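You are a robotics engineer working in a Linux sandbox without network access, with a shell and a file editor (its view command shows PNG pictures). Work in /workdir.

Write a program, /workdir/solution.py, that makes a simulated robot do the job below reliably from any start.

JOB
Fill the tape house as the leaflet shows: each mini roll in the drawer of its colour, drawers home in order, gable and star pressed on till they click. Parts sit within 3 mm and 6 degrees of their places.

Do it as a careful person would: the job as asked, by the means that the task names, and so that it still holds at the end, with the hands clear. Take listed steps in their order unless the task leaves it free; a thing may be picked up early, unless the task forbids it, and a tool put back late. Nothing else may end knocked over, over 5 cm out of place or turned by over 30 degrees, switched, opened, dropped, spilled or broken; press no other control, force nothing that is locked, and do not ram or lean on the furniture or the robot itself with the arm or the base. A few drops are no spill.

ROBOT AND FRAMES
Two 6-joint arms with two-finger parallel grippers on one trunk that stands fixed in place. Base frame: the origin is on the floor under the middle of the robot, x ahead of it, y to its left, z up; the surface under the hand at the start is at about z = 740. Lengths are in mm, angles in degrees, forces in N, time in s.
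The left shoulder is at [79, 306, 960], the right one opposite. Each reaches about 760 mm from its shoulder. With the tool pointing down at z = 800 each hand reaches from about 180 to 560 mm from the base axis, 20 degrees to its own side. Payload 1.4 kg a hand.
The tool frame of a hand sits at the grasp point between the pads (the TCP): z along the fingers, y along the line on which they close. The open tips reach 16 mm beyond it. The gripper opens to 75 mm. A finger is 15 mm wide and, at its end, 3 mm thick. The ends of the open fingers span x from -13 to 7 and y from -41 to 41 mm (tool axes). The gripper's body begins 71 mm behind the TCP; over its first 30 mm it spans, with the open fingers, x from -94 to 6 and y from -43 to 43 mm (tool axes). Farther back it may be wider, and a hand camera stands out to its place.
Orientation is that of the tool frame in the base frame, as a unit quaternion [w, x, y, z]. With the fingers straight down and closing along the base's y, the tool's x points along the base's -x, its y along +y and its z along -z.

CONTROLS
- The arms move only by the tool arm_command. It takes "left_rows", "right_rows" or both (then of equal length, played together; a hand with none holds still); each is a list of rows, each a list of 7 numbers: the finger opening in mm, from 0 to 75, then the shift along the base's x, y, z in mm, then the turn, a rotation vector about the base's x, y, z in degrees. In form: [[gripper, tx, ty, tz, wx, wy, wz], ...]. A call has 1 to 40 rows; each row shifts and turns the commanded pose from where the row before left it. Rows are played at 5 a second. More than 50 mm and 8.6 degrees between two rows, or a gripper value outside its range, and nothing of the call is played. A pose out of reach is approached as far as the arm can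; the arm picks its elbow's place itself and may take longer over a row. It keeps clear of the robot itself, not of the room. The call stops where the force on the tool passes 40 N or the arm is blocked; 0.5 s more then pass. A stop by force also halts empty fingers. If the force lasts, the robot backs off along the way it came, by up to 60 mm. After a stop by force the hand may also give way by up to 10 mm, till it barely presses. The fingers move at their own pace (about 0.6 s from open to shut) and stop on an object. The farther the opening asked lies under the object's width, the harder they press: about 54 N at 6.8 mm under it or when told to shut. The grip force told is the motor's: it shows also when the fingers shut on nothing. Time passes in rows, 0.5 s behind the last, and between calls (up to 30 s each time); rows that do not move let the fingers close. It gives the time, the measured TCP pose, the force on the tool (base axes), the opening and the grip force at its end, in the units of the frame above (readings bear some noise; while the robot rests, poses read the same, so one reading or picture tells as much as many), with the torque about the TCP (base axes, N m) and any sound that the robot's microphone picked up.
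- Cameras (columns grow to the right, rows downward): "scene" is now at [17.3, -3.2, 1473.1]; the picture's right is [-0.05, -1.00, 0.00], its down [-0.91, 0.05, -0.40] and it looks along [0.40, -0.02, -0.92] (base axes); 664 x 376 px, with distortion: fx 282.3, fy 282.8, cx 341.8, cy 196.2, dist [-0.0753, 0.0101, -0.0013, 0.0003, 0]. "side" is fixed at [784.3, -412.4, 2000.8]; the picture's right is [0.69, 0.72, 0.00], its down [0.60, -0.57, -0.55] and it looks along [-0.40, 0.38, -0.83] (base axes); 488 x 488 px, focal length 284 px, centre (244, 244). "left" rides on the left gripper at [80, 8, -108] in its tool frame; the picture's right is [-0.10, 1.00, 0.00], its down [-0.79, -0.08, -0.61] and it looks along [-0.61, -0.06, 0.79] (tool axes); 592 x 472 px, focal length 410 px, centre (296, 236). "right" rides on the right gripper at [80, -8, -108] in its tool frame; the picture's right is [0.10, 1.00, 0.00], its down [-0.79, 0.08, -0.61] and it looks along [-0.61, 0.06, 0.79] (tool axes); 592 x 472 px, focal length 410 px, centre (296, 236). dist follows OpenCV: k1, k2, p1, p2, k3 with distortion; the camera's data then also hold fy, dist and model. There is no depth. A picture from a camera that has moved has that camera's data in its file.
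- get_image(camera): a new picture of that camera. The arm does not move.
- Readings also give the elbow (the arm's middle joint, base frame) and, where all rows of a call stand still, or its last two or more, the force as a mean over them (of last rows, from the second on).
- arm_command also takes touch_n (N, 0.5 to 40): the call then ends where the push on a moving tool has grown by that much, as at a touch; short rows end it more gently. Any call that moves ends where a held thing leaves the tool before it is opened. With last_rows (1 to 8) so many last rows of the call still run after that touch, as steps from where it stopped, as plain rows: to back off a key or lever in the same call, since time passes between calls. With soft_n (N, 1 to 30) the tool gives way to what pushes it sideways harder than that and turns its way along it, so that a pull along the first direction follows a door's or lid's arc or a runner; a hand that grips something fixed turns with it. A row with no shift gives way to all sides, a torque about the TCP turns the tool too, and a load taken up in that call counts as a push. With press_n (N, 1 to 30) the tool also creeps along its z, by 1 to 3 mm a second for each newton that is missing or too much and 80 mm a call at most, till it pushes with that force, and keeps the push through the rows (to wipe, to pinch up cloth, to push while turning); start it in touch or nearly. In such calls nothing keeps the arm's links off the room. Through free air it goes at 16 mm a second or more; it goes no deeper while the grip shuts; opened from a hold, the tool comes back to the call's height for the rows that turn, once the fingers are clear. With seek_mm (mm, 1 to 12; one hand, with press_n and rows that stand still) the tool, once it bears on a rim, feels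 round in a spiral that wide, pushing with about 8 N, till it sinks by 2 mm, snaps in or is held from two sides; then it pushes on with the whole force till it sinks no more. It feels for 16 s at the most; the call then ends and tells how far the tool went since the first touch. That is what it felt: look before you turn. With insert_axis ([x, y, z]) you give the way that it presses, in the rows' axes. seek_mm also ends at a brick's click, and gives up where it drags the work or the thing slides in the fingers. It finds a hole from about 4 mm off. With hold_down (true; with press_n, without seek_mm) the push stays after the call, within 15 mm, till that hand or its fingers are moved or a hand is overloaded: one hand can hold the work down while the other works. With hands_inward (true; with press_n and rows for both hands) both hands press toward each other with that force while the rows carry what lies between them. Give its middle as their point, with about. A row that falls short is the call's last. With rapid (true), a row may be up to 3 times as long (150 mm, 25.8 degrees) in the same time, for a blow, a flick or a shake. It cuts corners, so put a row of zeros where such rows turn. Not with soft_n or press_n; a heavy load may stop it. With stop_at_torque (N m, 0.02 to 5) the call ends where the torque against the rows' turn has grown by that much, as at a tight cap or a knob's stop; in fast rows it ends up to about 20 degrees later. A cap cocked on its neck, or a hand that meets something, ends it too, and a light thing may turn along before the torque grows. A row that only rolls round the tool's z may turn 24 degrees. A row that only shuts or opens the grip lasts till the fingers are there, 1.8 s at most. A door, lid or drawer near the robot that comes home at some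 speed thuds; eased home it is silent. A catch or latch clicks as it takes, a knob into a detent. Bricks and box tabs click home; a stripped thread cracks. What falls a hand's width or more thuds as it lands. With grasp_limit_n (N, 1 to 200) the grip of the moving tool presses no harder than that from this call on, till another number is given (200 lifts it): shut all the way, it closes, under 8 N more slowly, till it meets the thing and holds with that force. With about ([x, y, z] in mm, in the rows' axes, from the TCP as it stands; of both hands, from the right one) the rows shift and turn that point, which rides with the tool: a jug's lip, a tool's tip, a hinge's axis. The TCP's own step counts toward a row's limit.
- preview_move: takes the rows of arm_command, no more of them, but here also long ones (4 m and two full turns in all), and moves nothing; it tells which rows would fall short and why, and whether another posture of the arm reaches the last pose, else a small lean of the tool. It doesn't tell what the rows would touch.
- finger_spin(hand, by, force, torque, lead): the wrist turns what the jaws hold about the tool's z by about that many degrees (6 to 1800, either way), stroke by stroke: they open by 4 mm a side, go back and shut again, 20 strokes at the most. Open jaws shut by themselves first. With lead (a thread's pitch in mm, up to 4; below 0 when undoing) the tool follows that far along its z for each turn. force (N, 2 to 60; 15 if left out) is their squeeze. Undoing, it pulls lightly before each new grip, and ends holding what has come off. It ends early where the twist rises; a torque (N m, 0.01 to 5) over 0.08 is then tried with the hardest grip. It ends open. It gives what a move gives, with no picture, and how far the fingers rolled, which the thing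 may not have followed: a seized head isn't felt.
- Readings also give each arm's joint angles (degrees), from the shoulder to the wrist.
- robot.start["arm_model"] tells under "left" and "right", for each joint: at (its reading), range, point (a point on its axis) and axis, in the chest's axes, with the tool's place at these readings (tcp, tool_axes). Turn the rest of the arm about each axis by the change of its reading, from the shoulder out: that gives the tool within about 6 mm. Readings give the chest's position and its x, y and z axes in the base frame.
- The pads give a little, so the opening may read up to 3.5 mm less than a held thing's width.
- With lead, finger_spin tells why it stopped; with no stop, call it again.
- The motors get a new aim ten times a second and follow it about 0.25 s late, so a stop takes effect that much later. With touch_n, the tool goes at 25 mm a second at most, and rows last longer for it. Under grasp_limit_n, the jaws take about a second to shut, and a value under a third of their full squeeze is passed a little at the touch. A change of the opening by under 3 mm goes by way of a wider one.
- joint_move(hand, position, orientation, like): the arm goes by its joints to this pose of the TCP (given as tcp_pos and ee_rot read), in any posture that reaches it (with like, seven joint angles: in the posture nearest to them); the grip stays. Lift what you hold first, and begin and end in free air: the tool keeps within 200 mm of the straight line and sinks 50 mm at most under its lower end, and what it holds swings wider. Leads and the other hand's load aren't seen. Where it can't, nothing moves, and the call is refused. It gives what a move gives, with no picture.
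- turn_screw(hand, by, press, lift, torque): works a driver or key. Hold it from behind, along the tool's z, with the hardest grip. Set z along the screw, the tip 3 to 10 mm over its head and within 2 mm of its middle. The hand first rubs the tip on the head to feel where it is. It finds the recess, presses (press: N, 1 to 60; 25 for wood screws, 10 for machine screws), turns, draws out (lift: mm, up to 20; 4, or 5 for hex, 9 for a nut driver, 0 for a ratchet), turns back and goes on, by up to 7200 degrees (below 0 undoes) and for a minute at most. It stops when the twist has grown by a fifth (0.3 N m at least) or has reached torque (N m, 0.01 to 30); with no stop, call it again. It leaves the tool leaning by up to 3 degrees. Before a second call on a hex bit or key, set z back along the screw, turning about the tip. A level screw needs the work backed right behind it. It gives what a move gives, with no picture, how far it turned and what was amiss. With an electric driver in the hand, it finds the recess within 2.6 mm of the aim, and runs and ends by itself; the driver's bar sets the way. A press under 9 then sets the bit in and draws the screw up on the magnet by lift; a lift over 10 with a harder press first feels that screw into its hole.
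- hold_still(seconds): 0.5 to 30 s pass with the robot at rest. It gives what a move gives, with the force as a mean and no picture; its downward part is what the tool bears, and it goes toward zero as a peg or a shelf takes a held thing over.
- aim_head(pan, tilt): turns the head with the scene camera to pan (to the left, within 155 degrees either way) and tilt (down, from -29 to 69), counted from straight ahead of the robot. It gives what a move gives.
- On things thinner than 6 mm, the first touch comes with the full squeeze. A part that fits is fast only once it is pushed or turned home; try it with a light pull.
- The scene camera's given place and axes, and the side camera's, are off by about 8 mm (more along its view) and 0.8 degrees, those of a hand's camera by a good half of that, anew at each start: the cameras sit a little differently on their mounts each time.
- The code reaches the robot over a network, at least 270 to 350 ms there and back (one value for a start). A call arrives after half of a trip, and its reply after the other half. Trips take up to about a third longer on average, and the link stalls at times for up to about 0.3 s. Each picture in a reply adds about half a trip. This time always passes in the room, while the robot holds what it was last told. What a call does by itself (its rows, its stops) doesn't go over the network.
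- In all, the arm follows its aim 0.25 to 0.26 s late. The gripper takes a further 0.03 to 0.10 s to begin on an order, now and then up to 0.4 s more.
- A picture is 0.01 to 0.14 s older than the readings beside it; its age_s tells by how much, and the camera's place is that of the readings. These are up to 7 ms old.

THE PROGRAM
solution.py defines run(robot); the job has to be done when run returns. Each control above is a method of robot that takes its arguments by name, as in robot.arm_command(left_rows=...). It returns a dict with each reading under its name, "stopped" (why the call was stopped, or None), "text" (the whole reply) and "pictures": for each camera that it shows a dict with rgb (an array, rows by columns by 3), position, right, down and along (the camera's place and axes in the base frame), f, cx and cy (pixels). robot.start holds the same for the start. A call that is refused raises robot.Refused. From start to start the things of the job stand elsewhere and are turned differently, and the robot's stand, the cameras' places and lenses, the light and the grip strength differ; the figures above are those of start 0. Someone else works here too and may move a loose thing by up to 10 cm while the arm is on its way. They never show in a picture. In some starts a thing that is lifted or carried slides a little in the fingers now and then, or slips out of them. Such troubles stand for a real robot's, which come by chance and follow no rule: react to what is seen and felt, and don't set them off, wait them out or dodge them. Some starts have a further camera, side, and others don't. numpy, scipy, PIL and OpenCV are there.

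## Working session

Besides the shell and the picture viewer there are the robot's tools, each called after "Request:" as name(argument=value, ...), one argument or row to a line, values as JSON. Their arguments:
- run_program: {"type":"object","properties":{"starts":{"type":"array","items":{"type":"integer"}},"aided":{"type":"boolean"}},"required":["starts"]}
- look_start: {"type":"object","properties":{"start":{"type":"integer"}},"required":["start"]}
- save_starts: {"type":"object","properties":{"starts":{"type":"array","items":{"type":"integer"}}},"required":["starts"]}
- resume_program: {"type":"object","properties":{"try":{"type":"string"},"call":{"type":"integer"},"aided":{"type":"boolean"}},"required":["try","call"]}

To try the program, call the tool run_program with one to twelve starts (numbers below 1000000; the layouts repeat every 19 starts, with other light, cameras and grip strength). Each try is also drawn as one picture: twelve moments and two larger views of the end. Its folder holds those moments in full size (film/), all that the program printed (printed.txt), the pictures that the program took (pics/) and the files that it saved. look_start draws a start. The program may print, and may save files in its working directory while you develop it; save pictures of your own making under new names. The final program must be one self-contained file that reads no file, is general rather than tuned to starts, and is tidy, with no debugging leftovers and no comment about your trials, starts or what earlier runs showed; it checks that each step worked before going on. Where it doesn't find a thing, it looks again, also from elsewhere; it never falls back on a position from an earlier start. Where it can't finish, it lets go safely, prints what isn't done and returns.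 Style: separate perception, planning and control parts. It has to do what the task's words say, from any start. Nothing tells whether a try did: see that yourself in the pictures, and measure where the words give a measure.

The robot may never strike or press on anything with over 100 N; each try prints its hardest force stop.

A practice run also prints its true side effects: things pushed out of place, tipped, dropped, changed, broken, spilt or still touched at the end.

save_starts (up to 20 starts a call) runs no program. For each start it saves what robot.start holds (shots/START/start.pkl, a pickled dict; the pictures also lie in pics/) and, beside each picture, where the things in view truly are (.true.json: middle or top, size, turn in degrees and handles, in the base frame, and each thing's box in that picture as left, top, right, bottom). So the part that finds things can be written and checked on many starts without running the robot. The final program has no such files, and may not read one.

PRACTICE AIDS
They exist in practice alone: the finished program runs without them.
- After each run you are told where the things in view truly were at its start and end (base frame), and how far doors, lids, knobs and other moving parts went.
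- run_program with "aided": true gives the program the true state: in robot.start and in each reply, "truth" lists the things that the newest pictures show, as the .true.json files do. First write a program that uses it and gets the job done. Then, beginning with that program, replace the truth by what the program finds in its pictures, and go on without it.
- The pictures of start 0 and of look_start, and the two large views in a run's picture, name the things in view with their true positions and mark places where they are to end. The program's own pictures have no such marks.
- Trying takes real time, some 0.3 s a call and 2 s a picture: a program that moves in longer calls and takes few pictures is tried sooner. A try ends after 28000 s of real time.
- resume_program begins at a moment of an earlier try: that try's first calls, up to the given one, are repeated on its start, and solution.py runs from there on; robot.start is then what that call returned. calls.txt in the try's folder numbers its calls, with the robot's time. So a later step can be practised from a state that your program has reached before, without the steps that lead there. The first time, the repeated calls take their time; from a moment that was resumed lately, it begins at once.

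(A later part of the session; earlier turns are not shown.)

```bash
cd /workdir/dev; cat src/40_vision*; cat src/20_shapes*
```

```text
# =============================================================================
# Perception: edges in a hand camera's picture, matched with the shapes
# =============================================================================

def edge_grain(slope_x, slope_y):
    """How clearly edges run in which direction, as vectors at twice their normals' angle."""
    xx, yy, xy = (np.einsum("ijk,ijk->ij", a, b)
                  for a, b in ((slope_x, slope_x), (slope_y, slope_y), (slope_x, slope_y)))
    strength = xx + yy + CLEAR_EDGE ** 2
    return np.dstack([(xx - yy) / strength, 2 * xy / strength])


def blurred(image, width):
    return cv2.GaussianBlur(image, (0, 0), width)


def doubled(normals):
    return np.c_[normals[:, 0] ** 2 - normals[:, 1] ** 2, 2 * normals[:, 0] * normals[:, 1]]


def slopes(image):
    return cv2.Scharr(image, -1, 1, 0, scale=1 / 32), cv2.Scharr(image, -1, 0, 1, scale=1 / 32)


CLEAR_EDGE = 0.03
EDGE_NOISE = 1.2
TONE_MIX = np.array([[0.4, 0.45, 0.15], [1.0, -1.0, 0.0], [-0.5, -0.5, 1.0]], np.float32)


def camera_of(data):
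    return pose(data["position"], np.array([data["right"], data["down"], data["along"]]).T)


class Picture:
    """A hand camera's picture. Poses given to it are in the camera's frame."""

    def __init__(self, data):
        self.rgb = np.ascontiguousarray(data["rgb"])
        self.focal = data["f"]
        self.centre = np.array([data["cx"], data["cy"]]) - 0.5
        self.size = np.array(self.rgb.shape[1::-1])
        self.tone = cv2.transform(cv2.log(blurred(self.rgb.astype(np.float32), 0.7) + 20), TONE_MIX)
        self.slopes = slopes(self.tone)

    def grains(self):
        """The edge grain, blurred much and little."""
        grain = edge_grain(*self.slopes)
        return blurred(grain, 2.0), blurred(grain, 0.6)

    def pixels(self, points):
        return points[..., :2] / np.maximum(points[..., 2:], 1.0) * self.focal + self.centre

    def at(self, image, pixels):
        return cv2.remap(image, pixels[None].astype(np.float32), None, cv2.INTER_LINEAR)[0]

    def sees(self, points, screens):
        """Which points lie in the picture, behind none of the screens (shapes with poses)."""
        pixels = self.pixels(points)
        seen = (points[:, 2] > 20) & (pixels > 3).all(axis=1) & (pixels < self.size - 4).all(axis=1)
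        for shape, place in screens:
            centre = carry(place, shape.solids.centre)
            share = (points @ centre / (points ** 2).sum(axis=1)).clip(0, 1)
            near = seen & (np.linalg.norm(points * share[:, None] - centre, axis=1) < shape.solids.radius)
            if near.any():
                back = inverse(place)
                seen[near] = ~shape.solids.hides(carry(back, points[near]), back[:3, 3])
        return seen

    def lines(self, points, directions):
        """For edge points: their pixels, their normals, and how much of their length shows."""
        pixels = self.pixels(points)
        along = self.pixels(points + 0.1 * directions) - pixels
        length = np.linalg.norm(along, axis=1) + 1e-9
        return pixels, np.c_[-along[:, 1], along[:, 0]] / length[:, None], 10 * length * points[:, 2] / self.focal

    def edge_offsets(self, pixels, normals, reach):
        """The way along each normal to the likeliest edge, and that edge's clarity from 0 to 1."""
        steps = np.linspace(-reach - 1, reach + 1, 4 * math.ceil(reach) + 5)
        spots = (pixels[:, None] + steps[:, None] * normals[:, None]).astype(np.float32)
        slope_x, slope_y = (cv2.remap(s, spots, None, cv2.INTER_CUBIC) for s in self.slopes)
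        nx, ny = normals.T[:, :, None, None].astype(np.float32)
        across = np.sqrt(((slope_x * nx + slope_y * ny) ** 2).sum(axis=2))
        along = np.sqrt(((slope_y * nx - slope_x * ny) ** 2).sum(axis=2))[:, 1:-1]
        middle = across[:, 1:-1]
        peak = (middle >= across[:, :-2]) & (middle > across[:, 2:]) & (middle > 1.5 * along)
        clarity = peak * middle ** 2 / (middle ** 2 + (0.7 * CLEAR_EDGE) ** 2)
        rows = np.arange(len(pixels))
        best = (clarity * np.exp(-0.5 * (steps[1:-1] / (0.6 * reach)) ** 2)).argmax(axis=1)
        before, top, after = (across[rows, best + k] for k in range(3))
        refinement = ((after - before) / np.maximum(2 * top - before - after, 1e-9)).clip(-1, 1)
        return steps[best + 1] + refinement * (steps[1] - steps[0]) / 2, clarity[rows, best]

    def contrast(self, channel, high, low, hidden):
        """For each row of point pairs, how plainly a channel is higher at the one than at the other."""
        values, clear = [], True
        for points in (high, low):
            pixels = self.pixels(points).astype(np.float32)
            values.append(cv2.remap(channel, pixels, None, cv2.INTER_LINEAR))
            clear &= (cv2.remap(1 - hidden, pixels, None, cv2.INTER_NEAREST) > 0) & (points[..., 2] > 50)
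        return (clear * (((values[0] - values[1]) / 0.25).clip(0, 1) - 0.4)).sum(axis=1)

    def silhouettes(self, screens, grow):
        mask = np.zeros(self.rgb.shape[:2], np.uint8)
        for shape, place in screens:
            for corners in shape.bulk.corners:
                points = carry(place, corners)
                if (points[:, 2] > 5).all():
                    cv2.fillConvexPoly(mask, cv2.convexHull(self.pixels(points).astype(np.int32)), 1)
        return cv2.dilate(mask, np.ones((2 * grow + 1,) * 2, np.uint8))


class Sighting:
    """A shape fitted to a picture's edges, starting from a guess with a 6 x 6 spread.

    Support is the share of its edges that were found; balance is the same for its worst direction.
    """

    def __init__(self, picture, shape, guess, spread, screens):
        self.picture, self.shape, self.screens = picture, shape, screens
        self.guess = self.pose = guess
        self.spread = spread + 1e-6 * np.eye(6)
        self.information, self.pull = np.zeros((6, 6)), np.zeros(6)
        self.weights = np.zeros(0)
        self.support = self.evidence = self.balance = 0.0
        self.distance = np.linalg.norm(carry(guess, shape.solids.centre))
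        self.coarseness = max(1.0, 0.4 * picture.focal / self.distance)
        self.find_shown()
        if len(self.shown) >= 16:
            self.search()
            self.refine()

    def project(self, chosen):
        points = carry(self.pose, self.shape.points[chosen])
        return points, *self.picture.lines(points, self.shape.directions[chosen] @ self.pose[:3, :3].T)

    def find_shown(self):
        """Notes which edge points show, and what share they are of those that face the camera."""
        points, _, _, length = self.project(slice(None))
        facing = (length > 0.25) & ~self.shape.solids.hides(self.shape.points, inverse(self.pose)[:3, 3])
        self.shown = np.flatnonzero(facing)[self.picture.sees(points[facing], self.screens)]
        self.share = len(self.shown) / max(1, facing.sum())

    def rates(self, chosen, points, normals):
        """Pixels along each normal for a unit step of the shape in its own frame."""
        slope = np.c_[normals, -(normals * points[:, :2]).sum(axis=1) / points[:, 2]]
        slope = slope * self.picture.focal / points[:, 2:] @ self.pose[:3, :3]
        return np.c_[slope, np.radians(np.cross(self.shape.points[chosen], slope))]

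    def search(self):
        """Tries poses all over the spread, where that is wider than an edge's reach."""
        chosen = self.shown[::max(1, len(self.shown) // 90)]
        points, pixels, normals, _ = self.project(chosen)
        root = np.linalg.cholesky(self.spread)
        moves = np.stack([self.rates(chosen, points, np.tile(axis, (len(chosen), 1))) @ root for axis in np.eye(2)], 1)
        width = np.sqrt((moves ** 2).sum(axis=(1, 2)).mean())
        if width < 1.2:
            return
        dice = np.random.default_rng(0)
        tries = np.vstack([np.zeros(6), 1.3 * dice.normal(size=(int(min(4000, 150 + 40 * width ** 2)), 6))])
        moves, pixels, wanted = (np.float32(a) for a in (moves.reshape(-1, 6).T, pixels, doubled(normals).ravel()))
        coarse, fine = self.picture.grains
        for grain, scatter in ((coarse, 0.5), (coarse, 0.3), (fine, 0.2), (fine, 0.1), (fine, 0.0)):
            spots = pixels + (np.float32(tries) @ moves).reshape(len(tries), -1, 2)
            fits = cv2.remap(grain, spots, None, cv2.INTER_LINEAR).reshape(len(tries), -1) @ wanted / len(chosen)
            best = tries[np.argsort(0.002 * (tries ** 2).sum(axis=1) - fits)[:12]]
            tries = np.vstack([best, np.repeat(best, 20, axis=0) + scatter * dice.normal(size=(240, 6))])
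        self.pose = self.pose @ from_step(root @ best[0])

    def refine(self):
        stiffness = np.linalg.inv(self.spread)
        coarseness = self.coarseness
        for reach in (3.5, 3.0, 2.5, 2.0, 2.0):
            if reach in (3.5, 2.5):
                self.find_shown()
                if len(self.shown) < 16:
                    self.support = self.evidence = 0.0
                    return
            points, pixels, normals, _ = self.project(self.shown)
            offsets, clarity = self.picture.edge_offsets(pixels, normals, reach * coarseness)
            self.weights = clarity / (1 + (offsets / (0.5 * reach * coarseness)) ** 2) ** 2
            rates = self.rates(self.shown, points, normals) / coarseness
            self.information = rates.T @ (rates * self.weights[:, None])
            self.pull = rates.T @ (self.weights * offsets / coarseness)
            strayed = to_step(inverse(self.guess) @ self.pose)
            step = np.linalg.solve(self.information + stiffness, self.pull - stiffness @ strayed)
            self.pose = self.pose @ from_step(step)
            self.pull -= self.information @ step
        self.support, self.evidence = self.weights.mean(), self.weights.sum()
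        possible = rates[:, :2].T @ rates[:, :2] + 0.1 * np.eye(2)
        self.balance = np.linalg.eigvals(np.linalg.solve(possible, self.information[:2, :2])).real.min()

    def measurement(self, guess):
        """As a linear measurement of the step from a guess: its rates, its value and its noise."""
        values, vectors = np.linalg.eigh(self.information)
        roots, vectors = np.sqrt(values[values > 1e-3]), vectors[:, values > 1e-3].T
        rates = roots[:, None] * vectors
        value = rates @ to_step(inverse(guess) @ self.pose) + vectors @ self.pull / roots
        floor = np.repeat([0.15, 10.0 / self.shape.solids.radius], 3) * (20 if self.shape is LEAFLET else 1)
        return rates, value, EDGE_NOISE ** 2 * np.eye(len(roots)) + rates * floor ** 2 @ rates.T

    def knob_votes(self):
        """How well a drawer's knob shows on each of its four sides, from the present front on."""
        votes = np.zeros(4)
        knob = DRAWER.points[:, 0] < -25
        for k, place in enumerate(self.pose @ turn("z", 90.0 * np.arange(4))):
            points = carry(place, DRAWER.points[knob])
            pixels, normals, length = self.picture.lines(points, DRAWER.directions[knob] @ place[:3, :3].T)
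            shown = self.picture.sees(points, [*self.screens, (DRAWER, place)]) & (length > 0.25)
            if shown.sum() > 3:
                offsets, clarity = self.picture.edge_offsets(pixels[shown], normals[shown], 2 * self.coarseness)
                votes[k] = (clarity / (1 + (offsets / self.coarseness) ** 2) ** 2 - 0.25).sum()
        return votes

    def colour(self):
        """The middling colour of the shape's painted spots, if enough of them show."""
        points = carry(self.pose, self.shape.paint)
        points = points[self.picture.sees(points, [*self.screens, (self.shape, self.pose)])]
        if len(points) < 5:
            return None
        return np.median(np.log(self.picture.at(self.picture.rgb, self.picture.pixels(points)) + 8.0), axis=0)


class Finder:
    """Finds where a shape may stand, by the level outline that it has at one height."""

    def __init__(self, shape, level, symmetry, cell, yaw_step, least_score, most):
        self.shape, self.level, self.symmetry, self.cell = shape, level, symmetry, cell
        self.least_score, self.most = least_score, most
        self.yaws = np.arange(0.0, symmetry, yaw_step) if symmetry else np.zeros(1)
        flat = (np.abs(shape.points[:, 2] - level) < 0.5) & (np.abs(shape.directions[:, 2]) < 0.1)
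        self.middle = shift(*(shape.points[flat].min(axis=0) + shape.points[flat].max(axis=0))[:2] / 2)
        self.points, self.directions = carry(inverse(self.middle), shape.points[flat]), shape.directions[flat]
        self.reach = math.ceil(np.linalg.norm(self.points[:, :2], axis=1).max() / cell)

    def plan_view(self, picture, camera, hidden):
        """The edge grain as seen from above at the outline's height, and that view's corner."""
        corner = camera[:2, 3] + 0.35 * SIGHT * camera[:2, 2] / np.linalg.norm(camera[:2, 2]) - 0.7 * SIGHT
        size = (round(1.4 * SIGHT / self.cell),) * 2
        plane = inverse(camera)[:3] @ [[self.cell, 0, corner[0]], [0, self.cell, corner[1]],
                                       [0, 0, TABLE + self.level], [0, 0, 1]]
        lens = np.array([[picture.focal, 0, picture.centre[0]], [0, picture.focal, picture.centre[1]], [0, 0, 1]])
        tone = blurred(picture.tone, 0.35 * self.cell)
        tone, clear = (cv2.warpPerspective(image, lens @ plane, size, flags=cv2.INTER_LINEAR | cv2.WARP_INVERSE_MAP)
                       for image in (tone, 1 - hidden))
        columns, rows = np.arange(size[0]), np.arange(size[1])[:, None]
        depth = plane[2, 0] * columns + plane[2, 1] * rows + plane[2, 2]
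        clear = cv2.erode(clear, np.ones((5, 5), np.uint8)) * ((depth > 60) & (depth < SIGHT))
        return blurred(edge_grain(*(slope * clear[..., None] for slope in slopes(tone))), 0.9), corner

    def candidates(self, picture, camera, hidden):
        """Likely poses on the table, the best first."""
        grain, corner = self.plan_view(picture, camera, hidden)
        grain = cv2.copyMakeBorder(grain, *[self.reach] * 4, cv2.BORDER_CONSTANT).transpose(2, 0, 1).copy()
        height, width = np.subtract(grain.shape[1:], 2 * self.reach)
        scores = []
        for yaw in self.yaws:
            spin = turn("z", yaw)
            cells = np.rint(carry(spin, self.points)[:, :2] / self.cell).astype(int) + self.reach
            stencil = np.zeros((2, 2 * self.reach + 1, 2 * self.reach + 1), np.float32)
            np.add.at(stencil.transpose(2, 1, 0), tuple(cells.T), -doubled(carry(spin, self.directions)) / len(cells))
            scores.append(sum(cv2.matchTemplate(g, s, cv2.TM_CCORR) for g, s in zip(grain, stencil)))
        best = np.max(scores, axis=0)
        rows, columns = np.nonzero((best == cv2.dilate(best, np.ones((9, 9)))) & (best > self.least_score))
        found = []
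        for k in np.argsort(-best[rows, columns]):
            spot = corner + self.cell * np.array([columns[k], rows[k]])
            if (spot > TABLE_AREA[0]).all() and (spot < TABLE_AREA[1]).all():
                yaw = self.yaws[np.argmax([score[rows[k], columns[k]] for score in scores])]
                found.append(upright(*spot, TABLE, yaw) @ inverse(self.middle))
        return found[:self.most]

    def twins(self, place):
        """The poses that share an outline with this one."""
        turns = np.arange(0.0, 360.0, self.symmetry or 360)
        return place @ self.middle @ turn("z", turns) @ inverse(self.middle)


class HolderFinder(Finder):
    """From low down, the long edges of the gable's rest are easily confused, so places along the view are tried too."""

    def candidates(self, picture, camera, hidden):
        places = super().candidates(picture, camera, hidden)
        for best in places[:1]:
            away = (best - camera)[:2, 3] / gap(best, camera)
            places[1:1] = [shift(*way * away) @ best for way in (22, 44, 66, -22, -44)]
        return places


class LeafletFinder(Finder):
    """The leaflet's lower edge tells its heading, and its bright sides tell its place along that edge."""

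    def candidates(self, picture, camera, hidden):
        places = [twin for place in super().candidates(picture, camera, hidden) for twin in self.twins(place)
                  if abs(yaw_of(twin)) < 40 and twin[0, 3] > 550]
        if not places:
            return []
        places = np.concatenate([place @ shift(y=np.arange(-240.0, 240.0, 3.0)) for place in places])
        sides = self.shape.points[(self.shape.points[:, 2] > 3) & (self.shape.points[:, 2] < 200)]
        inner, outer = (carry(inverse(camera) @ places, sides * (1, scale, 1)) for scale in (0.98, 1.02))
        scores = picture.contrast(picture.tone[..., 0], inner, outer, hidden)
        return [places[scores.argmax()]] if scores.max() > 4 else []


def find_rim(picture, camera, hidden, side):
    """The table's wooden rim on the left (+1) or right (-1): how plain it is, its y at x = 0, and its slope."""
    offsets, slants = (values[:, None] for values in grid(np.arange(380.0, 950.0, 3.0), np.arange(-0.16, 0.17, 0.02)))
    x = np.arange(200.0, 850.0, 16.0)
    line = np.stack(np.broadcast_arrays(x, side * offsets + slants * (x - 500), TABLE), axis=-1)
    table, rim = (carry(inverse(camera), line + (0, side * beside, 0)) for beside in (-7.0, 6.0))
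    scores = picture.contrast(picture.tone[..., 2], table, rim, hidden)
    inner = np.flatnonzero(scores >= min(scores.max(), max(4.0, 0.7 * scores.max())))
    inner = inner[offsets[inner, 0] < offsets[inner, 0].min() + 20]
    best = inner[scores[inner].argmax()]
    return scores[best], side * offsets[best, 0] - 500 * slants[best, 0], slants[best, 0]


SIGHT = 600.0
FINDERS = {ROLL: Finder(ROLL, 15.0, 0, 2.0, 0, 0.4, 7), DRAWER: Finder(DRAWER, 26.0, 90, 2.0, 10.0, 0.3, 7),
           HOUSE: Finder(HOUSE, 93.3, 180, 4.0, 4.0, 0.12, 8),
           FULL_HOLDER: HolderFinder(FULL_HOLDER, 16.0, 180, 4.0, 4.0, 0.14, 3),
           FULL_BLOCK: Finder(FULL_BLOCK, 18.0, 180, 2.5, 10.0, 0.14, 4),
           HOLDER: Finder(HOLDER, 16.0, 180, 4.0, 4.0, 0.14, 3), BLOCK: Finder(BLOCK, 18.0, 180, 2.5, 10.0, 0.2, 4),
           LEAFLET: LeafletFinder(LEAFLET, 2.5, 180, 5.0, 3.0, 0.14, 4)}
# =============================================================================
# The kit and the hand. A part's x runs from its front to its back; z = 0 is its foot.
# =============================================================================

TABLE = 740.0
TABLE_AREA = np.array([(180.0, -800.0), (900.0, 800.0)])
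RIM_WIDTH = 12.0
MAX_OPENING = 75.0

# The leaflet's order: the upper row from left to right, then the lower row.
COLOURS = ("red", "white", "green", "yellow", "blue", "orange", "purple", "pink")
# Their full tints, as log(red / green) and log(green / blue).
TINTS = np.array([(0.95, 0.10), (0.06, 0.08), (-0.44, 0.58), (0.24, 1.03),
                  (-0.27, -0.49), (0.6, 0.74), (0.34, -0.54), (0.55, -0.12)])
CUBBY_PITCH = 53.65
CUBBIES = {colour: shift(24.3, CUBBY_PITCH * (1.5 - k % 4), 53.65 if k < 4 else 22.1)
           for k, colour in enumerate(COLOURS)}
ROLL_SEAT = shift(z=4.5)
GABLE_SEAT = shift(28.0, 0.0, 93.3)
STAR_SEAT = shift(z=70.0)
GABLE_IN_HOLDER = shift(z=16.0)
STAR_IN_BLOCK = shift(z=18.0)
CORE = 10.85  # The radius of a roll's hole.
PEG = 10.0  # The length of the gable's pegs and of the star's tab.


def roll_shape():
    rings = ((17.5, 15.0, 32), (17.5, 0.7, 32), (13.2, 15.0, 16), (CORE, 15.0, 24))
    return Shape([], rounded=[prism(circle(17.5, 16), 2, (0, 15))],
                 lines=[ring_stroke(radius, (0, 0), 2, level, count) for radius, level, count in rings],
                 paint=prism(circle(17.5, 16), 2, (2.5, 7.5, 12.5)))


def drawer_shape():
    outer, inner, height = (-24, 24), (-21, 21), (0, 26)
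    walls = [box((-24, -21), outer, height), box((21, 24), outer, height), box(inner, (-24, -21), height),
             box(inner, (21, 24), height), box(inner, inner, (0, 4.5))]
    knob = [prism(circle(5.4, 12, (0, 13)), 0, (-35.8, -29.3)), prism(circle(3.5, 6, (0, 13)), 0, (-29.3, -24))]
    across = (-15, -8, 8, 15)
    return Shape(walls, 4.3, knob, [ring_stroke(5.5, (0, 13), 0, x, 12) for x in (-35.8, -29.3)],
                 bulk=[box(outer, outer, height), box((-36, -24), (-5.5, 5.5), (7.5, 18.5))],
                 paint=np.vstack([box(across, (-24, -21, 21, 24), (17, 22)), box((-24, -21, 21, 24), across, (17, 22)),
                                  box(across, across, [4.5])]))


def house_shape():
    sides = [-109.3, *(CUBBY_PITCH * k + edge for k in (-1.5, -0.5, 0.5, 1.5) for edge in (-24.8, 24.8)), 109.3]
    base, top = box((-1, 84.3), (-114.5, 114.5), (0, 22.1)), box((0, 56), (-114.7, 114.7), (81.3, 93.3))
    walls = [box((0, 48.4), sides[k:k + 2], (22.1, 81.3)) for k in range(0, 10, 2)]
    back, shelf = box((48.4, 52.4), (-109.3, 109.3), (22.1, 81.3)), box((0, 48.4), sides[1::7], (49.6, 53.65))
    holes = [ring_stroke(4.1, (28, y), 2, 93.3, 12) for y in (-60, 60)]
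    band = outline_strokes(oblong((-108.9, 108.9), (2.8, 18.4)), 0, -1.0, 6.3)
    return Shape([base, top, back, shelf, *walls], 6.3, lines=holes + band,
                 bulk=[base, top, box((0, 52.4), (-109.3, 109.3), (22, 82))])


def gable_shape():
    board = prism([(-112.5, 0), (112.5, 0), (112.5, 6), (11, 70), (-11, 70), (-112.5, 6)], 0, (-8, 8))
    marks = outline_strokes(oblong((-2.65, 2.65), (-5.25, 5.25)), 2, 70.0, 2.1)
    for face in (-8.0, 8.0):
        marks += [*outline_strokes([(-99, 3.7), (99, 3.7), (0, 66.7)], 0, face, 6.3),
                  ring_stroke(16.0, (0, 29.6), 0, face, 20)]
    pegs = [prism(circle(3.5, 6, (0, y)), 2, (-PEG, 0)) for y in (-60, 60)]
    return Shape([board], 6.3, lines=marks, bulk=[board, *pegs])


def star_shape():
    angles = np.radians(36 * np.arange(10))
    outline = np.c_[np.sin(angles), np.cos(angles)] * np.tile([[24.0], [11.4]], (5, 1)) + (0, 33)
    rays = [prism([outline[k - 1], outline[k], outline[k + 1], (0, 33)], 0, (-6, 6)) for k in range(0, 10, 2)]
    stem, tab = box((-6, 6), (-6.5, 6.5), (0, 33)), box((-2.3, 2.3), (-4.9, 4.9), (-PEG, 0))
    return Shape([*rays, stem], 2.7, bulk=[*rays, stem, tab])


def leaflet_shape():
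    sheet = [(0, -210, 2.5), (0, 210, 2.5), (148.5, 210, 259.5), (148.5, -210, 259.5)]
    return Shape([np.array([*sheet, (150, -210, 0), (150, 210, 0)], float)],
                 lines=[stroke(sheet[k - 1], sheet[k], 7.0) for k in (0, 1, 2)])


def finger_shape(side):
    """One finger, with its pad in the plane y = 0. Its bulk runs straight from its tip to the gripper's far corner."""
    profile = ((16, -4.5, 1.5), (3, -17, 3.85), (-11, -27, 6.35), (-50, -55, 22.5), (-62, -64, 23))
    sections = [box((back, 7), (0, side * thickness), [z]) for z, back, thickness in profile]
    solid = [box((1.03 * z - 21, 7), (0, side * thickness), [z]) for z, _, thickness in profile[1:]]
    pad = box((-8, 7), (0, side * 3.2), [16])
    outer = [(7, side * thickness, z) for z, _, thickness in profile]
    lines = [stroke(outer[0], outer[2], 1.5), stroke(outer[2], outer[3], 2.0),
             stroke((7, 0.4 * side, 16), (7, 1.1 * side, 16), 0.15)]
    return Shape([np.vstack(sections[:3]), np.vstack(sections[2:])], lines=lines,
                 bulk=[np.vstack([pad, *solid[:2]]), np.vstack(solid[1:])])


def joined(*parts):
    """Shapes, each with its shift, as one shape."""
    return Shape([carry(place, corners) for shape, place in parts for corners in shape.solids.corners],
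                 lines=[(carry(place, shape.points), shape.directions) for shape, place in parts])


ROLL, DRAWER, HOUSE, GABLE, STAR = roll_shape(), drawer_shape(), house_shape(), gable_shape(), star_shape()
HOLDER = Shape([box((-30, 30), (-125, 125), (0, 16))], 6.3)
BLOCK = Shape([box((-25, 25), (-30, 30), (0, 18))], 3.1)
FULL_HOLDER = joined((HOLDER, np.eye(4)), (GABLE, GABLE_IN_HOLDER))
FULL_BLOCK = joined((BLOCK, np.eye(4)), (STAR, STAR_IN_BLOCK))
STANDS = {FULL_HOLDER: (HOLDER, GABLE, GABLE_IN_HOLDER), FULL_BLOCK: (BLOCK, STAR, STAR_IN_BLOCK)}
LEAFLET = leaflet_shape()
SMALL = (ROLL, DRAWER)
NOUNS = {ROLL: "roll", DRAWER: "drawer", HOUSE: "house", GABLE: "gable", STAR: "star", HOLDER: "gable's rest",
         BLOCK: "star's block", LEAFLET: "leaflet"}
FINGERS = {side: finger_shape(side) for side in (1, -1)}
PALM = Shape([box((-70, 8), (-58, 58), (-100, -58))], 20.0)
WRIST = Shape([prism(circle(44, 8, (-44, 0)), 2, (-207, -80)), box((-15, 100), (-22, 22), (-137, -92))], 50.0)


def hand_parts(tool, opening):
    """The shapes of a gripper, each with its pose."""
    return [(PALM, tool), *((FINGERS[side], tool @ shift(y=side * opening / 2)) for side in FINGERS)]
```

```bash
cd /workdir/dev; cat > d12.py <<'E'
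from replay import *
np.set_printoptions(precision=1,suppress=True,linewidth=200)
def setup(G):
    H=dict(G);exec(open('src/50_world.py').read(),H)
    for m in('follow','accept'): setattr(G['World'],m,getattr(H['World'],m))
    G['View'].allowance=H['View'].allowance;G['View'].leniency=0.;G['Thing'].last_support=0.
    if not hasattr(G['Thing'],'faintness'): G['Thing'].faintness=0.
    def ss(view,thing,sighting):
        shift,turn,inverse,Sighting=G['shift'],G['turn'],G['inverse'],G['Sighting']
        swings = shift(z=10.0) @ turn("y", np.outer((1, -1), (12.0, 24.0, 36.0, 48.0)).ravel()) @ shift(z=-10.0)
        seats = [*(thing.place @ shift(z=np.array([-8.0, -16.0, -24.0]))), *(swings @ thing.place)]
        spread = view.doubt(thing) + np.diag(thing.apparent(thing.play) ** 2)
        hand, screens = inverse(view.arm.camera) @ thing.bearer.pose, view.screens(but=view.world.family(thing))
        tries = [Sighting(view.picture, thing.shape, hand @ seat, spread, screens) for seat in seats]
        best=max(t.support for t in tries)
        if best>sighting.support+0.05:
            print(G['R'].n,thing,'own arm' if view.arm is thing.bearer else 'OTHER arm','now sup %.2f ev %.0f share %.2f bal %.2f last %.2f'%(sighting.support,sighting.evidence,sighting.share,sighting.balance,thing.last_support),'play',thing.play,'doubt',np.sqrt(np.diag(view.doubt(thing))))
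            for k,(t,s) in enumerate(zip(tries,seats)):
                if t.support>sighting.support+0.05: print('    ',k,'sup %.2f ev %.0f share %.2f bal %.2f'%(t.support,t.evidence,t.share,t.balance),'from now',G['to_step'](inverse(hand@thing.place)@t.pose),'from seat',G['to_step'](inverse(hand@s)@t.pose))
        return sighting
    G['World'].slipped_sighting=staticmethod(ss)
G=replay(sys.argv[1],int(sys.argv[2]),setup=setup,quiet=True);print(sys.argv[1],G['R'].n)
E
(python3 d12.py ../runs/028_start129 45; python3 d12.py ../runs/028_start130 275) > /tmp/a.txt 2>&1 &
python3 d12.py ../runs/028_start109 400 > /tmp/b.txt 2>&1; wait; cat /tmp/a.txt /tmp/b.txt
```

```text
39 red roll own arm now sup 0.57 ev 49 share 0.97 bal 0.48 last 0.70 play [3.  0.4 7.  0.7 3.7 0.7] doubt [1.1 0.2 1.  0.3 1.2 0.2]
     0 sup 0.64 ev 55 share 0.97 bal 0.56 from now [-1.4 -0.1  1.   1.3 -0.2 -0. ] from seat [-1.4 -0.1  9.   1.3 -0.2 -0. ]
     1 sup 0.63 ev 54 share 0.97 bal 0.56 from now [-1.1 -0.1  0.9  1.3 -0.2 -0. ] from seat [-1.1 -0.1 16.9  1.3 -0.2 -0. ]
     3 sup 0.64 ev 55 share 0.97 bal 0.56 from now [-2.1 -0.1  1.3  1.2  0.1 -0.2] from seat [  0.1  -0.1   1.2   1.2 -11.9  -0. ]
     4 sup 0.86 ev 62 share 1.00 bal 0.06 from now [ 2.9  0.  21.1  0.4 15.8 -0.1] from seat [-1.3  0.  21.8  0.4 -8.2 -0. ]
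     7 sup 0.63 ev 54 share 0.97 bal 0.57 from now [-1.  -0.1  0.8  1.2 -0.5  0.1] from seat [-3.3 -0.1  1.1  1.2 11.5 -0. ]
../runs/028_start129 45
75 yellow roll own arm now sup 0.51 ev 42 share 0.93 bal 0.40 last 0.64 play [3.  0.4 7.  0.7 3.7 0.7] doubt [1.  0.2 1.  0.3 1.2 0.2]
     4 sup 0.89 ev 63 share 0.97 bal 0.05 from now [-2.3 -0.  14.2 -0.5 19.3  0.1] from seat [-2.  -0.  13.7 -0.5 -4.7  0. ]
265 white drawer own arm now sup 0.15 ev 17 share 0.88 bal 0.11 last 0.51 play [3.  0.4 3.  0.7 3.7 0.7] doubt [0.5 0.1 0.2 0.2 0.3 0.2]
     0 sup 0.31 ev 39 share 0.93 bal 0.16 from now [-4.1  0.3  3.5 -0.6 -7.2  0.2] from seat [-4.1  0.3 11.5 -0.6 -7.2  0.2]
     1 sup 0.26 ev 35 share 0.98 bal 0.22 from now [ -1.7  -0.5 -19.1   0.4   2.6   0.5] from seat [-1.7 -0.5 -3.1  0.4  2.6  0.5]
     2 sup 0.24 ev 29 share 0.95 bal 0.20 from now [ -3.1  -0.3 -17.9   0.1   5.9  -0.2] from seat [-3.1 -0.3  6.1  0.1  5.9 -0.2]
     3 sup 0.63 ev 49 share 0.95 bal 0.23 from now [ -5.7  -0.3 -12.2  -0.7  19.1   0.7] from seat [-0.5 -0.3 -8.6 -0.8  7.1  0.6]
     4 sup 0.57 ev 35 share 0.95 bal 0.52 from now [ -9.7  -0.5 -14.8  -0.8  29.1   0.5] from seat [ 1.2 -0.5 -8.  -0.9  5.1  0.3]
     5 sup 0.50 ev 25 share 0.94 bal 0.48 from now [-10.7  -0.3 -14.2   0.3  28.1   0.2] from seat [ 4.1 -0.3 -3.2  0.1 -7.9  0.3]
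     6 sup 0.36 ev 23 share 0.91 bal 0.19 from now [-17.5   0.  -15.5  -0.7  40.1   0.3] from seat [ 3.5  0.  -3.6 -0.8 -7.9  0. ]
     7 sup 0.34 ev 42 share 0.91 bal 0.19 from now [-4.7  0.1  3.  -0.2 -6.1 -0.1] from seat [-7.4  0.1  0.  -0.2  5.9 -0.1]
     8 sup 0.26 ev 33 share 0.82 bal 0.13 from now [ -0.3  -0.   17.   -0.2 -30.4   0.4] from seat [-0.8 -0.1  8.6 -0.1 -6.4  0.4]
     9 sup 0.28 ev 39 share 0.90 bal 0.16 from now [ -1.8  -0.   16.9  -0.3 -32.9   0.3] from seat [-3.7 -0.   5.4 -0.2  3.1  0.4]
     10 sup 0.21 ev 30 share 0.89 bal 0.13 from now [  2.9   0.4  23.9  -0.6 -45.8   0. ] from seat [ 2.5  0.4  3.4 -0.5  2.2  0.2]
266 white drawer own arm now sup 0.36 ev 45 share 0.93 bal 0.20 last 0.51 play [3.  0.4 3.  0.7 3.7 0.7] doubt [3.  0.4 3.  0.7 3.7 0.7]
     3 sup 0.64 ev 49 share 0.93 bal 0.19 from now [ -5.2  -0.2 -12.4  -0.8  19.1   0.2] from seat [ 0.  -0.2 -8.7 -0.9  7.1  0.1]
     4 sup 0.58 ev 29 share 0.94 bal 0.55 from now [ -9.8  -0.5 -14.9  -0.9  29.3   0.4] from seat [ 1.1 -0.5 -8.  -0.9  5.3  0.3]
     5 sup 0.59 ev 36 share 0.95 bal 0.54 from now [ -9.8  -0.5 -14.8  -0.9  29.2   0.5] from seat [ 5.2 -0.5 -3.1 -1.1 -6.8  0.3]
268 white drawer own arm now sup 0.27 ev 34 share 0.93 bal 0.22 last 0.36 play [3.  0.4 3.  0.7 3.7 0.7] doubt [0.6 0.2 0.3 0.4 0.4 0.4]
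     3 sup 0.60 ev 45 share 0.93 bal 0.40 from now [ -2.7  -0.4 -14.4  -0.1  24.8   0.8] from seat [  2.6  -0.5 -11.7  -0.3  12.8   0.7]
     4 sup 0.61 ev 29 share 0.91 bal 0.54 from now [ -4.7  -0.4 -15.7  -0.1  30.3   0.8] from seat [  5.9  -0.5 -10.1  -0.4   6.3   0.5]
     5 sup 0.64 ev 39 share 0.94 bal 0.43 from now [ -6.8  -0.3 -16.7  -0.1  35.1   0.9] from seat [ 9.  -0.5 -7.8 -0.5 -0.9  0.5]
     6 sup 0.45 ev 29 share 0.97 bal 0.30 from now [-12.5   0.5 -16.8  -0.1  42.9   0.4] from seat [ 8.9  0.2 -7.  -0.5 -5.1 -0.2]
     10 sup 0.36 ev 51 share 0.95 bal 0.16 from now [ -4.7   0.9  16.9  -0.6 -53.1  -0.1] from seat [-3.7  0.9  9.3 -0.1 -5.1  0.3]
271 white drawer own arm now sup 0.16 ev 19 share 0.90 bal 0.17 last 0.29 play [3.  0.4 3.  0.7 3.7 0.7] doubt [0.7 0.2 0.3 0.5 0.4 0.4]
     0 sup 0.23 ev 31 share 0.91 bal 0.21 from now [ 2.   0.6  1.7 -0.5 -7.5  0.7] from seat [ 2.   0.6  9.7 -0.5 -7.5  0.7]
     1 sup 0.22 ev 24 share 0.93 bal 0.18 from now [  2.5   0.2 -14.5  -0.2  11.    0.6] from seat [ 2.5  0.2  1.5 -0.2 11.   0.6]
     2 sup 0.29 ev 42 share 0.97 bal 0.21 from now [ -3.8   0.5 -26.4   0.2  -2.3   1. ] from seat [-3.8  0.5 -2.4  0.2 -2.3  1. ]
     3 sup 0.47 ev 42 share 0.93 bal 0.48 from now [ -1.1  -0.2 -11.1  -0.   15.8   0.7] from seat [ 2.7 -0.3 -7.9 -0.4  3.8  0.5]
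     4 sup 0.53 ev 31 share 0.94 bal 0.47 from now [ -5.3  -0.1 -18.2   1.   26.9   0.8] from seat [  4.8  -0.4 -12.2   0.3   2.9   0.7]
     5 sup 0.70 ev 43 share 0.95 bal 0.56 from now [ -8.9  -0.  -20.5   0.8  36.3   0.9] from seat [  7.1  -0.5 -11.7  -0.4   0.3   0.5]
     6 sup 0.45 ev 29 share 0.90 bal 0.26 from now [-14.6   0.4 -20.6   0.5  44.6   0.9] from seat [  7.2  -0.3 -11.1  -0.9  -3.3   0.2]
     7 sup 0.25 ev 33 share 0.90 bal 0.22 from now [ 4.2  0.5  1.  -1.1 -7.9  1. ] from seat [ 2.3  0.6 -2.7 -0.7  4.1  1.2]
     8 sup 0.28 ev 38 share 0.88 bal 0.18 from now [  2.4   1.    9.3  -0.8 -22.7   2. ] from seat [1.2 1.1 2.4 0.3 1.2 2.2]
     9 sup 0.28 ev 40 share 0.92 bal 0.20 from now [ -0.2   0.7  17.   -1.2 -32.4   0.5] from seat [2.1 0.7 7.  0.  3.6 0.8]
     10 sup 0.30 ev 43 share 0.96 bal 0.24 from now [ -6.6   0.1   7.8  -1.5 -53.5  -0.6] from seat [-9.8  0.2  2.2 -0.2 -5.5 -0.2]
../runs/028_start130 275
380 red drawer own arm now sup 0.52 ev 78 share 0.94 bal 0.51 last 0.65 play [3.  0.4 7.  0.7 3.7 0.7] doubt [1.  0.1 1.  0.2 1.2 0.3]
     0 sup 0.60 ev 91 share 0.96 bal 0.58 from now [ 0.2  0.2 -0.2  0.1 -0.6 -1.6] from seat [ 0.2  0.2  7.8  0.1 -0.6 -1.6]
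     3 sup 0.60 ev 89 share 0.95 bal 0.59 from now [ 0.2  0.2 -0.2 -0.1 -0.5 -1.5] from seat [  2.6   0.2  -0.3   0.1 -12.5  -1.5]
     7 sup 0.59 ev 89 share 0.95 bal 0.58 from now [ 0.3  0.3 -0.2 -0.  -0.7 -1.5] from seat [-2.1  0.3  0.4 -0.2 11.3 -1.5]
396 yellow drawer own arm now sup 0.41 ev 52 share 0.95 bal 0.40 last 0.51 play [3.  0.4 3.  0.7 3.7 0.7] doubt [0.3 0.1 0.3 0.2 0.3 0.2]
     4 sup 0.77 ev 46 share 0.94 bal 0.13 from now [ -5.4  -0.4   6.2   0.4 -29.4  -0.3] from seat [-6.6 -0.4  8.8  0.3 -5.4 -0.3]
     5 sup 0.75 ev 31 share 0.91 bal 0.38 from now [ -0.6  -0.4   3.7   0.4 -41.8  -0.3] from seat [-4.4 -0.4  5.4  0.3 -5.8 -0.4]
     6 sup 0.75 ev 31 share 0.91 bal 0.39 from now [ -0.6  -0.4   3.7   0.4 -41.9  -0.3] from seat [-5.3 -0.4  6.5  0.2  6.1 -0.4]
     7 sup 0.46 ev 59 share 0.95 bal 0.47 from now [ 0.2  0.3 -0.2 -0.  -0.3  0.4] from seat [  2.4   0.3   0.1  -0.1 -12.3   0.4]
../runs/028_start109 400
```

```bash
cd /workdir/dev; ./e <<'E'
cut('50','''        tries = [Sighting(view.picture, thing.shape, hand @ seat, spread, screens) for seat in seats]
''','''    def accept(''','''        tries = [Sighting(view.picture, thing.shape, hand @ seat, spread, screens) for seat in seats]
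        heights = carry(view.arm.camera @ np.array([one.pose for one in (sighting, *tries)]), thing.shape.solids.centre)
        sunk = [one for one, height in zip(tries, heights[1:, 2]) if height < heights[0, 2] - 4.0
                and one.evidence > 0.6 * sighting.evidence and one.balance > max(0.25, sighting.balance)]
        best = max(sunk, key=lambda one: one.support + one.balance, default=sighting)
        if best.support < max(sighting.support + 0.1, LEAST_SUPPORT[thing.shape] - 0.06):
            return sighting
        thing.put(thing.bearer, inverse(hand) @ best.pose, thing.play, thing.play)
        return best

''')
E
grep -n "def carry" -A8 src/10_geometry.py
(python3 d11.py ../runs/028_start129 45; python3 d11.py ../runs/028_start130 275;python3 d11.py ../runs/028_start128 420; python3 d11.py ../runs/028_start109 400 ) > /tmp/a.txt 2>&1 &
(python3 d11.py ../runs/027_start110 840; python3 d11.py ../runs/028_start103 1100) > /tmp/b.txt 2>&1; wait; cat /tmp/a.txt /tmp/b.txt
```

```text
63:def carry(matrix, points):
64-    """Points moved by a pose, or by each pose of a stack."""
65-    moved = np.asarray(points, float) @ matrix[..., :3, :3].swapaxes(-1, -2)
66-    return moved + (matrix[:3, 3] if matrix.ndim == 2 else matrix[..., None, :3, 3])
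67-
68-
69-def from_step(step):
70-    """The pose of a shift (three numbers) and a rotation vector (three more)."""
71-    return pose(step[:3], cv2.Rodrigues(np.radians(np.asarray(step[3:], float)))[0])
Could not finish gathering the far parts, as The truth value of an array with more than one element is ambiguous. Use a.any() or a.all().
ValueError: The truth value of an array with more than one element is ambiguous. Use a.any() or a.all()
calls 41 t 71.3 cpu 12
../runs/028_start129 41 tests [0] entry misfit [0. 0. 0.]
Could not finish the red roll and drawer, as The truth value of an array with more than one element is ambiguous. Use a.any() or a.all().
ValueError: The truth value of an array with more than one element is ambiguous. Use a.any() or a.all()
calls 77 t 144.9 cpu 16
../runs/028_start130 77 tests [0] entry misfit [0. 0. 0.]
Could not finish the red roll and drawer, as The truth value of an array with more than one element is ambiguous. Use a.any() or a.all().
Not done: the red roll and drawer; the white roll and drawer; the green roll and drawer; the yellow roll and drawer; the blue roll and drawer; the orange roll and drawer; the purple roll and drawer; the pink roll and drawer; the gable; putting the gable's rest back; the star; putting the star's block back; the last check; taking the hands away.
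calls 75 t 131.4 cpu 17
../runs/028_start128 75 tests [0] entry misfit [0. 0. 0.]
Could not finish the red roll and drawer, as The truth value of an array with more than one element is ambiguous. Use a.any() or a.all().
DIVERGED at 386 arm_command get_image
../runs/028_start109 386 tests [0] entry misfit [0. 0. 0.]
Could not finish gathering the far parts, as The truth value of an array with more than one element is ambiguous. Use a.any() or a.all().
ValueError: The truth value of an array with more than one element is ambiguous. Use a.any() or a.all()
calls 73 t 162.0 cpu 25
../runs/027_start110 73 tests [0] entry misfit [0. 0. 0.]
Could not finish gathering the far parts, as The truth value of an array with more than one element is ambiguous. Use a.any() or a.all().
ValueError: The truth value of an array with more than one element is ambiguous. Use a.any() or a.all()
calls 46 t 83.7 cpu 15
../runs/028_start103 46 tests [0] entry misfit [0. 0. 0.]
```

```bash
cd /workdir/dev; ./e <<'E'
cut('50','''        heights = carry(view.arm.camera @''','''        best = max(sunk''','''        now, *heights = (carry(view.arm.camera @ one.pose, thing.shape.solids.centre)[2] for one in (sighting, *tries))
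        sunk = [one for one, height in zip(tries, heights) if height < now - 4.0
                and one.evidence > 0.6 * sighting.evidence and one.balance > max(0.25, sighting.balance)]
''')
E
(python3 d11.py ../runs/028_start129 45; python3 d11.py ../runs/028_start130 275;python3 d11.py ../runs/028_start128 420; python3 d11.py ../runs/028_start109 400 ) > /tmp/a.txt 2>&1 &
(python3 d11.py ../runs/027_start110 840; python3 d11.py ../runs/028_start103 1100) > /tmp/b.txt 2>&1; wait; cat /tmp/a.txt /tmp/b.txt | cut -c1-250
```

```text
../runs/028_start129 45 tests [1] entry misfit [0. 0. 0.]
265 # 3 white drawer 0.15 -> 0.57 (last 0.51) 0.12s [ -9.7  -0.5 -14.8  -0.8  29.1   0.5] misfit 27.0
DIVERGED at 266 arm_command get_image
../runs/028_start130 266 tests [3] entry misfit [ 1.2  6.9 27. ]
../runs/028_start128 420 tests [6] entry misfit [0.9 1.2 1.3]
../runs/028_start109 400 tests [2] entry misfit [0. 0. 0.]
833 # 7 gable 0.39 -> 0.85 (last 0.67) 0.13s [  0.4   0.2 -18.7   0.8  -0.3   0.4] misfit 18.4
DIVERGED at 834 arm_command get_image
../runs/027_start110 834 tests [7] entry misfit [1.6 2.3 2.4]
The tape house is filled, and gable and star have clicked.
calls 843 t 1490.7 cpu 126
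../runs/028_start103 843 tests [23] entry misfit [1.7 3.  3. ]
```

```bash
cd /workdir/dev; (timeout 575 python3 mock.py e20.py > /tmp/mock.txt 2>&1 &) ; python3 r9.py 028 2>&1 | cut -c1-220 | tail -40; python3 r10.py ../runs/028_start122 338 350 2>&1 | cut -c1-260
```

```text
103 D -1 -1 -1 -1 -1 -1 -1 -1 R 1.0,-0.4 -1.0,1.0 -0.0,0.2 0.5,-0.8 0.1,1.2 -0.2,0.2 0.0,-0.9 .
109 D -2 -2 . . . . . . R 0.1,-1.2 . . . . . . .
110 D -2 -2 -2 -2 -1 -2 -2 -1 R -1.4,-1.9 0.7,-1.0 0.6,-1.4 0.7,-0.6 -0.1,-0.6 0.9,-1.5 0.8,0.2 .
111 D . . . . . . . . R . . . . . . . .
112 D -1 -1 -2 -2 -1 -1 -1 -2 R -0.9,0.2 -1.9,1.1 -0.7,-1.6 -0.2,0.8 0.9,1.2 -1.9,3.3* 0.1,-0.5 -0.2,2.4
113 D -2 -2 -2 -2 -2 -2 -2 -2 R -0.0,-0.6 0.8,0.6 0.1,1.1 -0.9,1.3 0.5,-0.1 0.7,0.8 1.0,1.3 0.0,-1.0
114 D -1 -2 -1 -1 -1 -1 -1 -1 R -1.1,0.1 0.5,0.4 -0.3,0.5 2.6,-0.8* 0.0,0.4 -0.6,0.9 0.3,-1.2 .
115 D -2 -2 -2 -2 -2 -2 -2 -2 R 0.1,-0.3 -1.0,-1.3 0.6,1.0 1.8,1.1 0.5,1.1 -0.0,-0.9 -1.7,0.0 .
122 D -0 -1 -1 -2 -0 -1 -1 -2 R -0.0,0.9 -1.0,0.9 0.2,1.0 0.7,-0.0 -1.4,-1.1 -2.4,-1.0* -1.7,0.6 .
128 D -2 -2 -2 -2 -2 -1 -1 -0 R -0.9,-0.0 -0.0,-0.9 -0.8,2.1 0.3,1.9 0.7,1.1 -0.9,-2.2 -1.0,0.1 .
129 D -1 -1 -1 -2 -0 -1 -1 -1 R 0.1,0.1 0.3,-0.1 -1.2,-0.9 1.5,1.2 0.3,0.2 -0.0,1.1 -2.0,0.1 -0.0,0.1
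130 D 0 . . . . . . . R 1.0,1.1 . . . . . . .
339 r n=5 g=0 d=[ -2.2   2.  -12.4   0.7  -0.2   1.1] tcp=[350.8, 22.1, 760.2] J=[ 40.2  37.6 114.7  -1.2  60.2 -39.2] w=59.0 right joints allow a turn about the tool's z of: [160.0, -80.0]
340 r n=1 g=75 d=[0. 0. 0. 0. 0. 0.] tcp=[351.3, 23.0, 760.3] J=[ 40.2  37.6 114.9  -1.7  60.2 -39.2] w=75.2 right joints allow a turn about the tool's z of: [160.0, -80.0]
341 r n=4 g=75 d=[10.3  0.3 47.8  0.8 -1.2 -0.6] tcp=[355.0, 22.5, 795.6] J=[ 39.8  32.3 113.6   4.6  60.  -39.7] w=75.2 right joints allow a turn about the tool's z of: [160.0, -80.0]
343 r n=17 g=75 d=[-106.1 -361.1  210.   -22.4   29.2 -102.1] tcp=[250.1, -337.0, 1008.0] J=[-12.2  -6.4 104.4  83.   89.1   2.1] w=75.2 right joints allow a turn about the tool's z of: [120.0, -130.0]
344 l n=22 g=55 d=[ 384.  -266.6 -228.5   -6.9  -28.4  -53.6] tcp=[637.4, 81.8, 794.1] J=[ 18.1  74.2  32.6  41.2  76.2 -16.3] w=55.0 left joints allow a turn about the tool's z of: [100.0, -130.0]
346 l n=16 g=55 d=[ 3.4 -1.1 -4.8  0.6  0.6  1.2] tcp=[627.9, 83.9, 769.3] J=[ 18.3  79.6  26.1  46.1  76.4 -16.1] w=55.0 left joints allow a turn about the tool's z of: [100.0, -130.0] stops so far: 1, the hardest at 40 N stopped in row 11 (left hand): the fo
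347 l n=8 g=55 d=[ 21.9  -1.9  37.5  -8.2 -13.    0.5] tcp=[661.1, 76.7, 820.2] J=[ 17.   63.   55.7  15.1  73.2 -14.7] w=55.0 left joints allow a turn about the tool's z of: [100.0, -130.0] stops so far: 1, the hardest at 40 N
```

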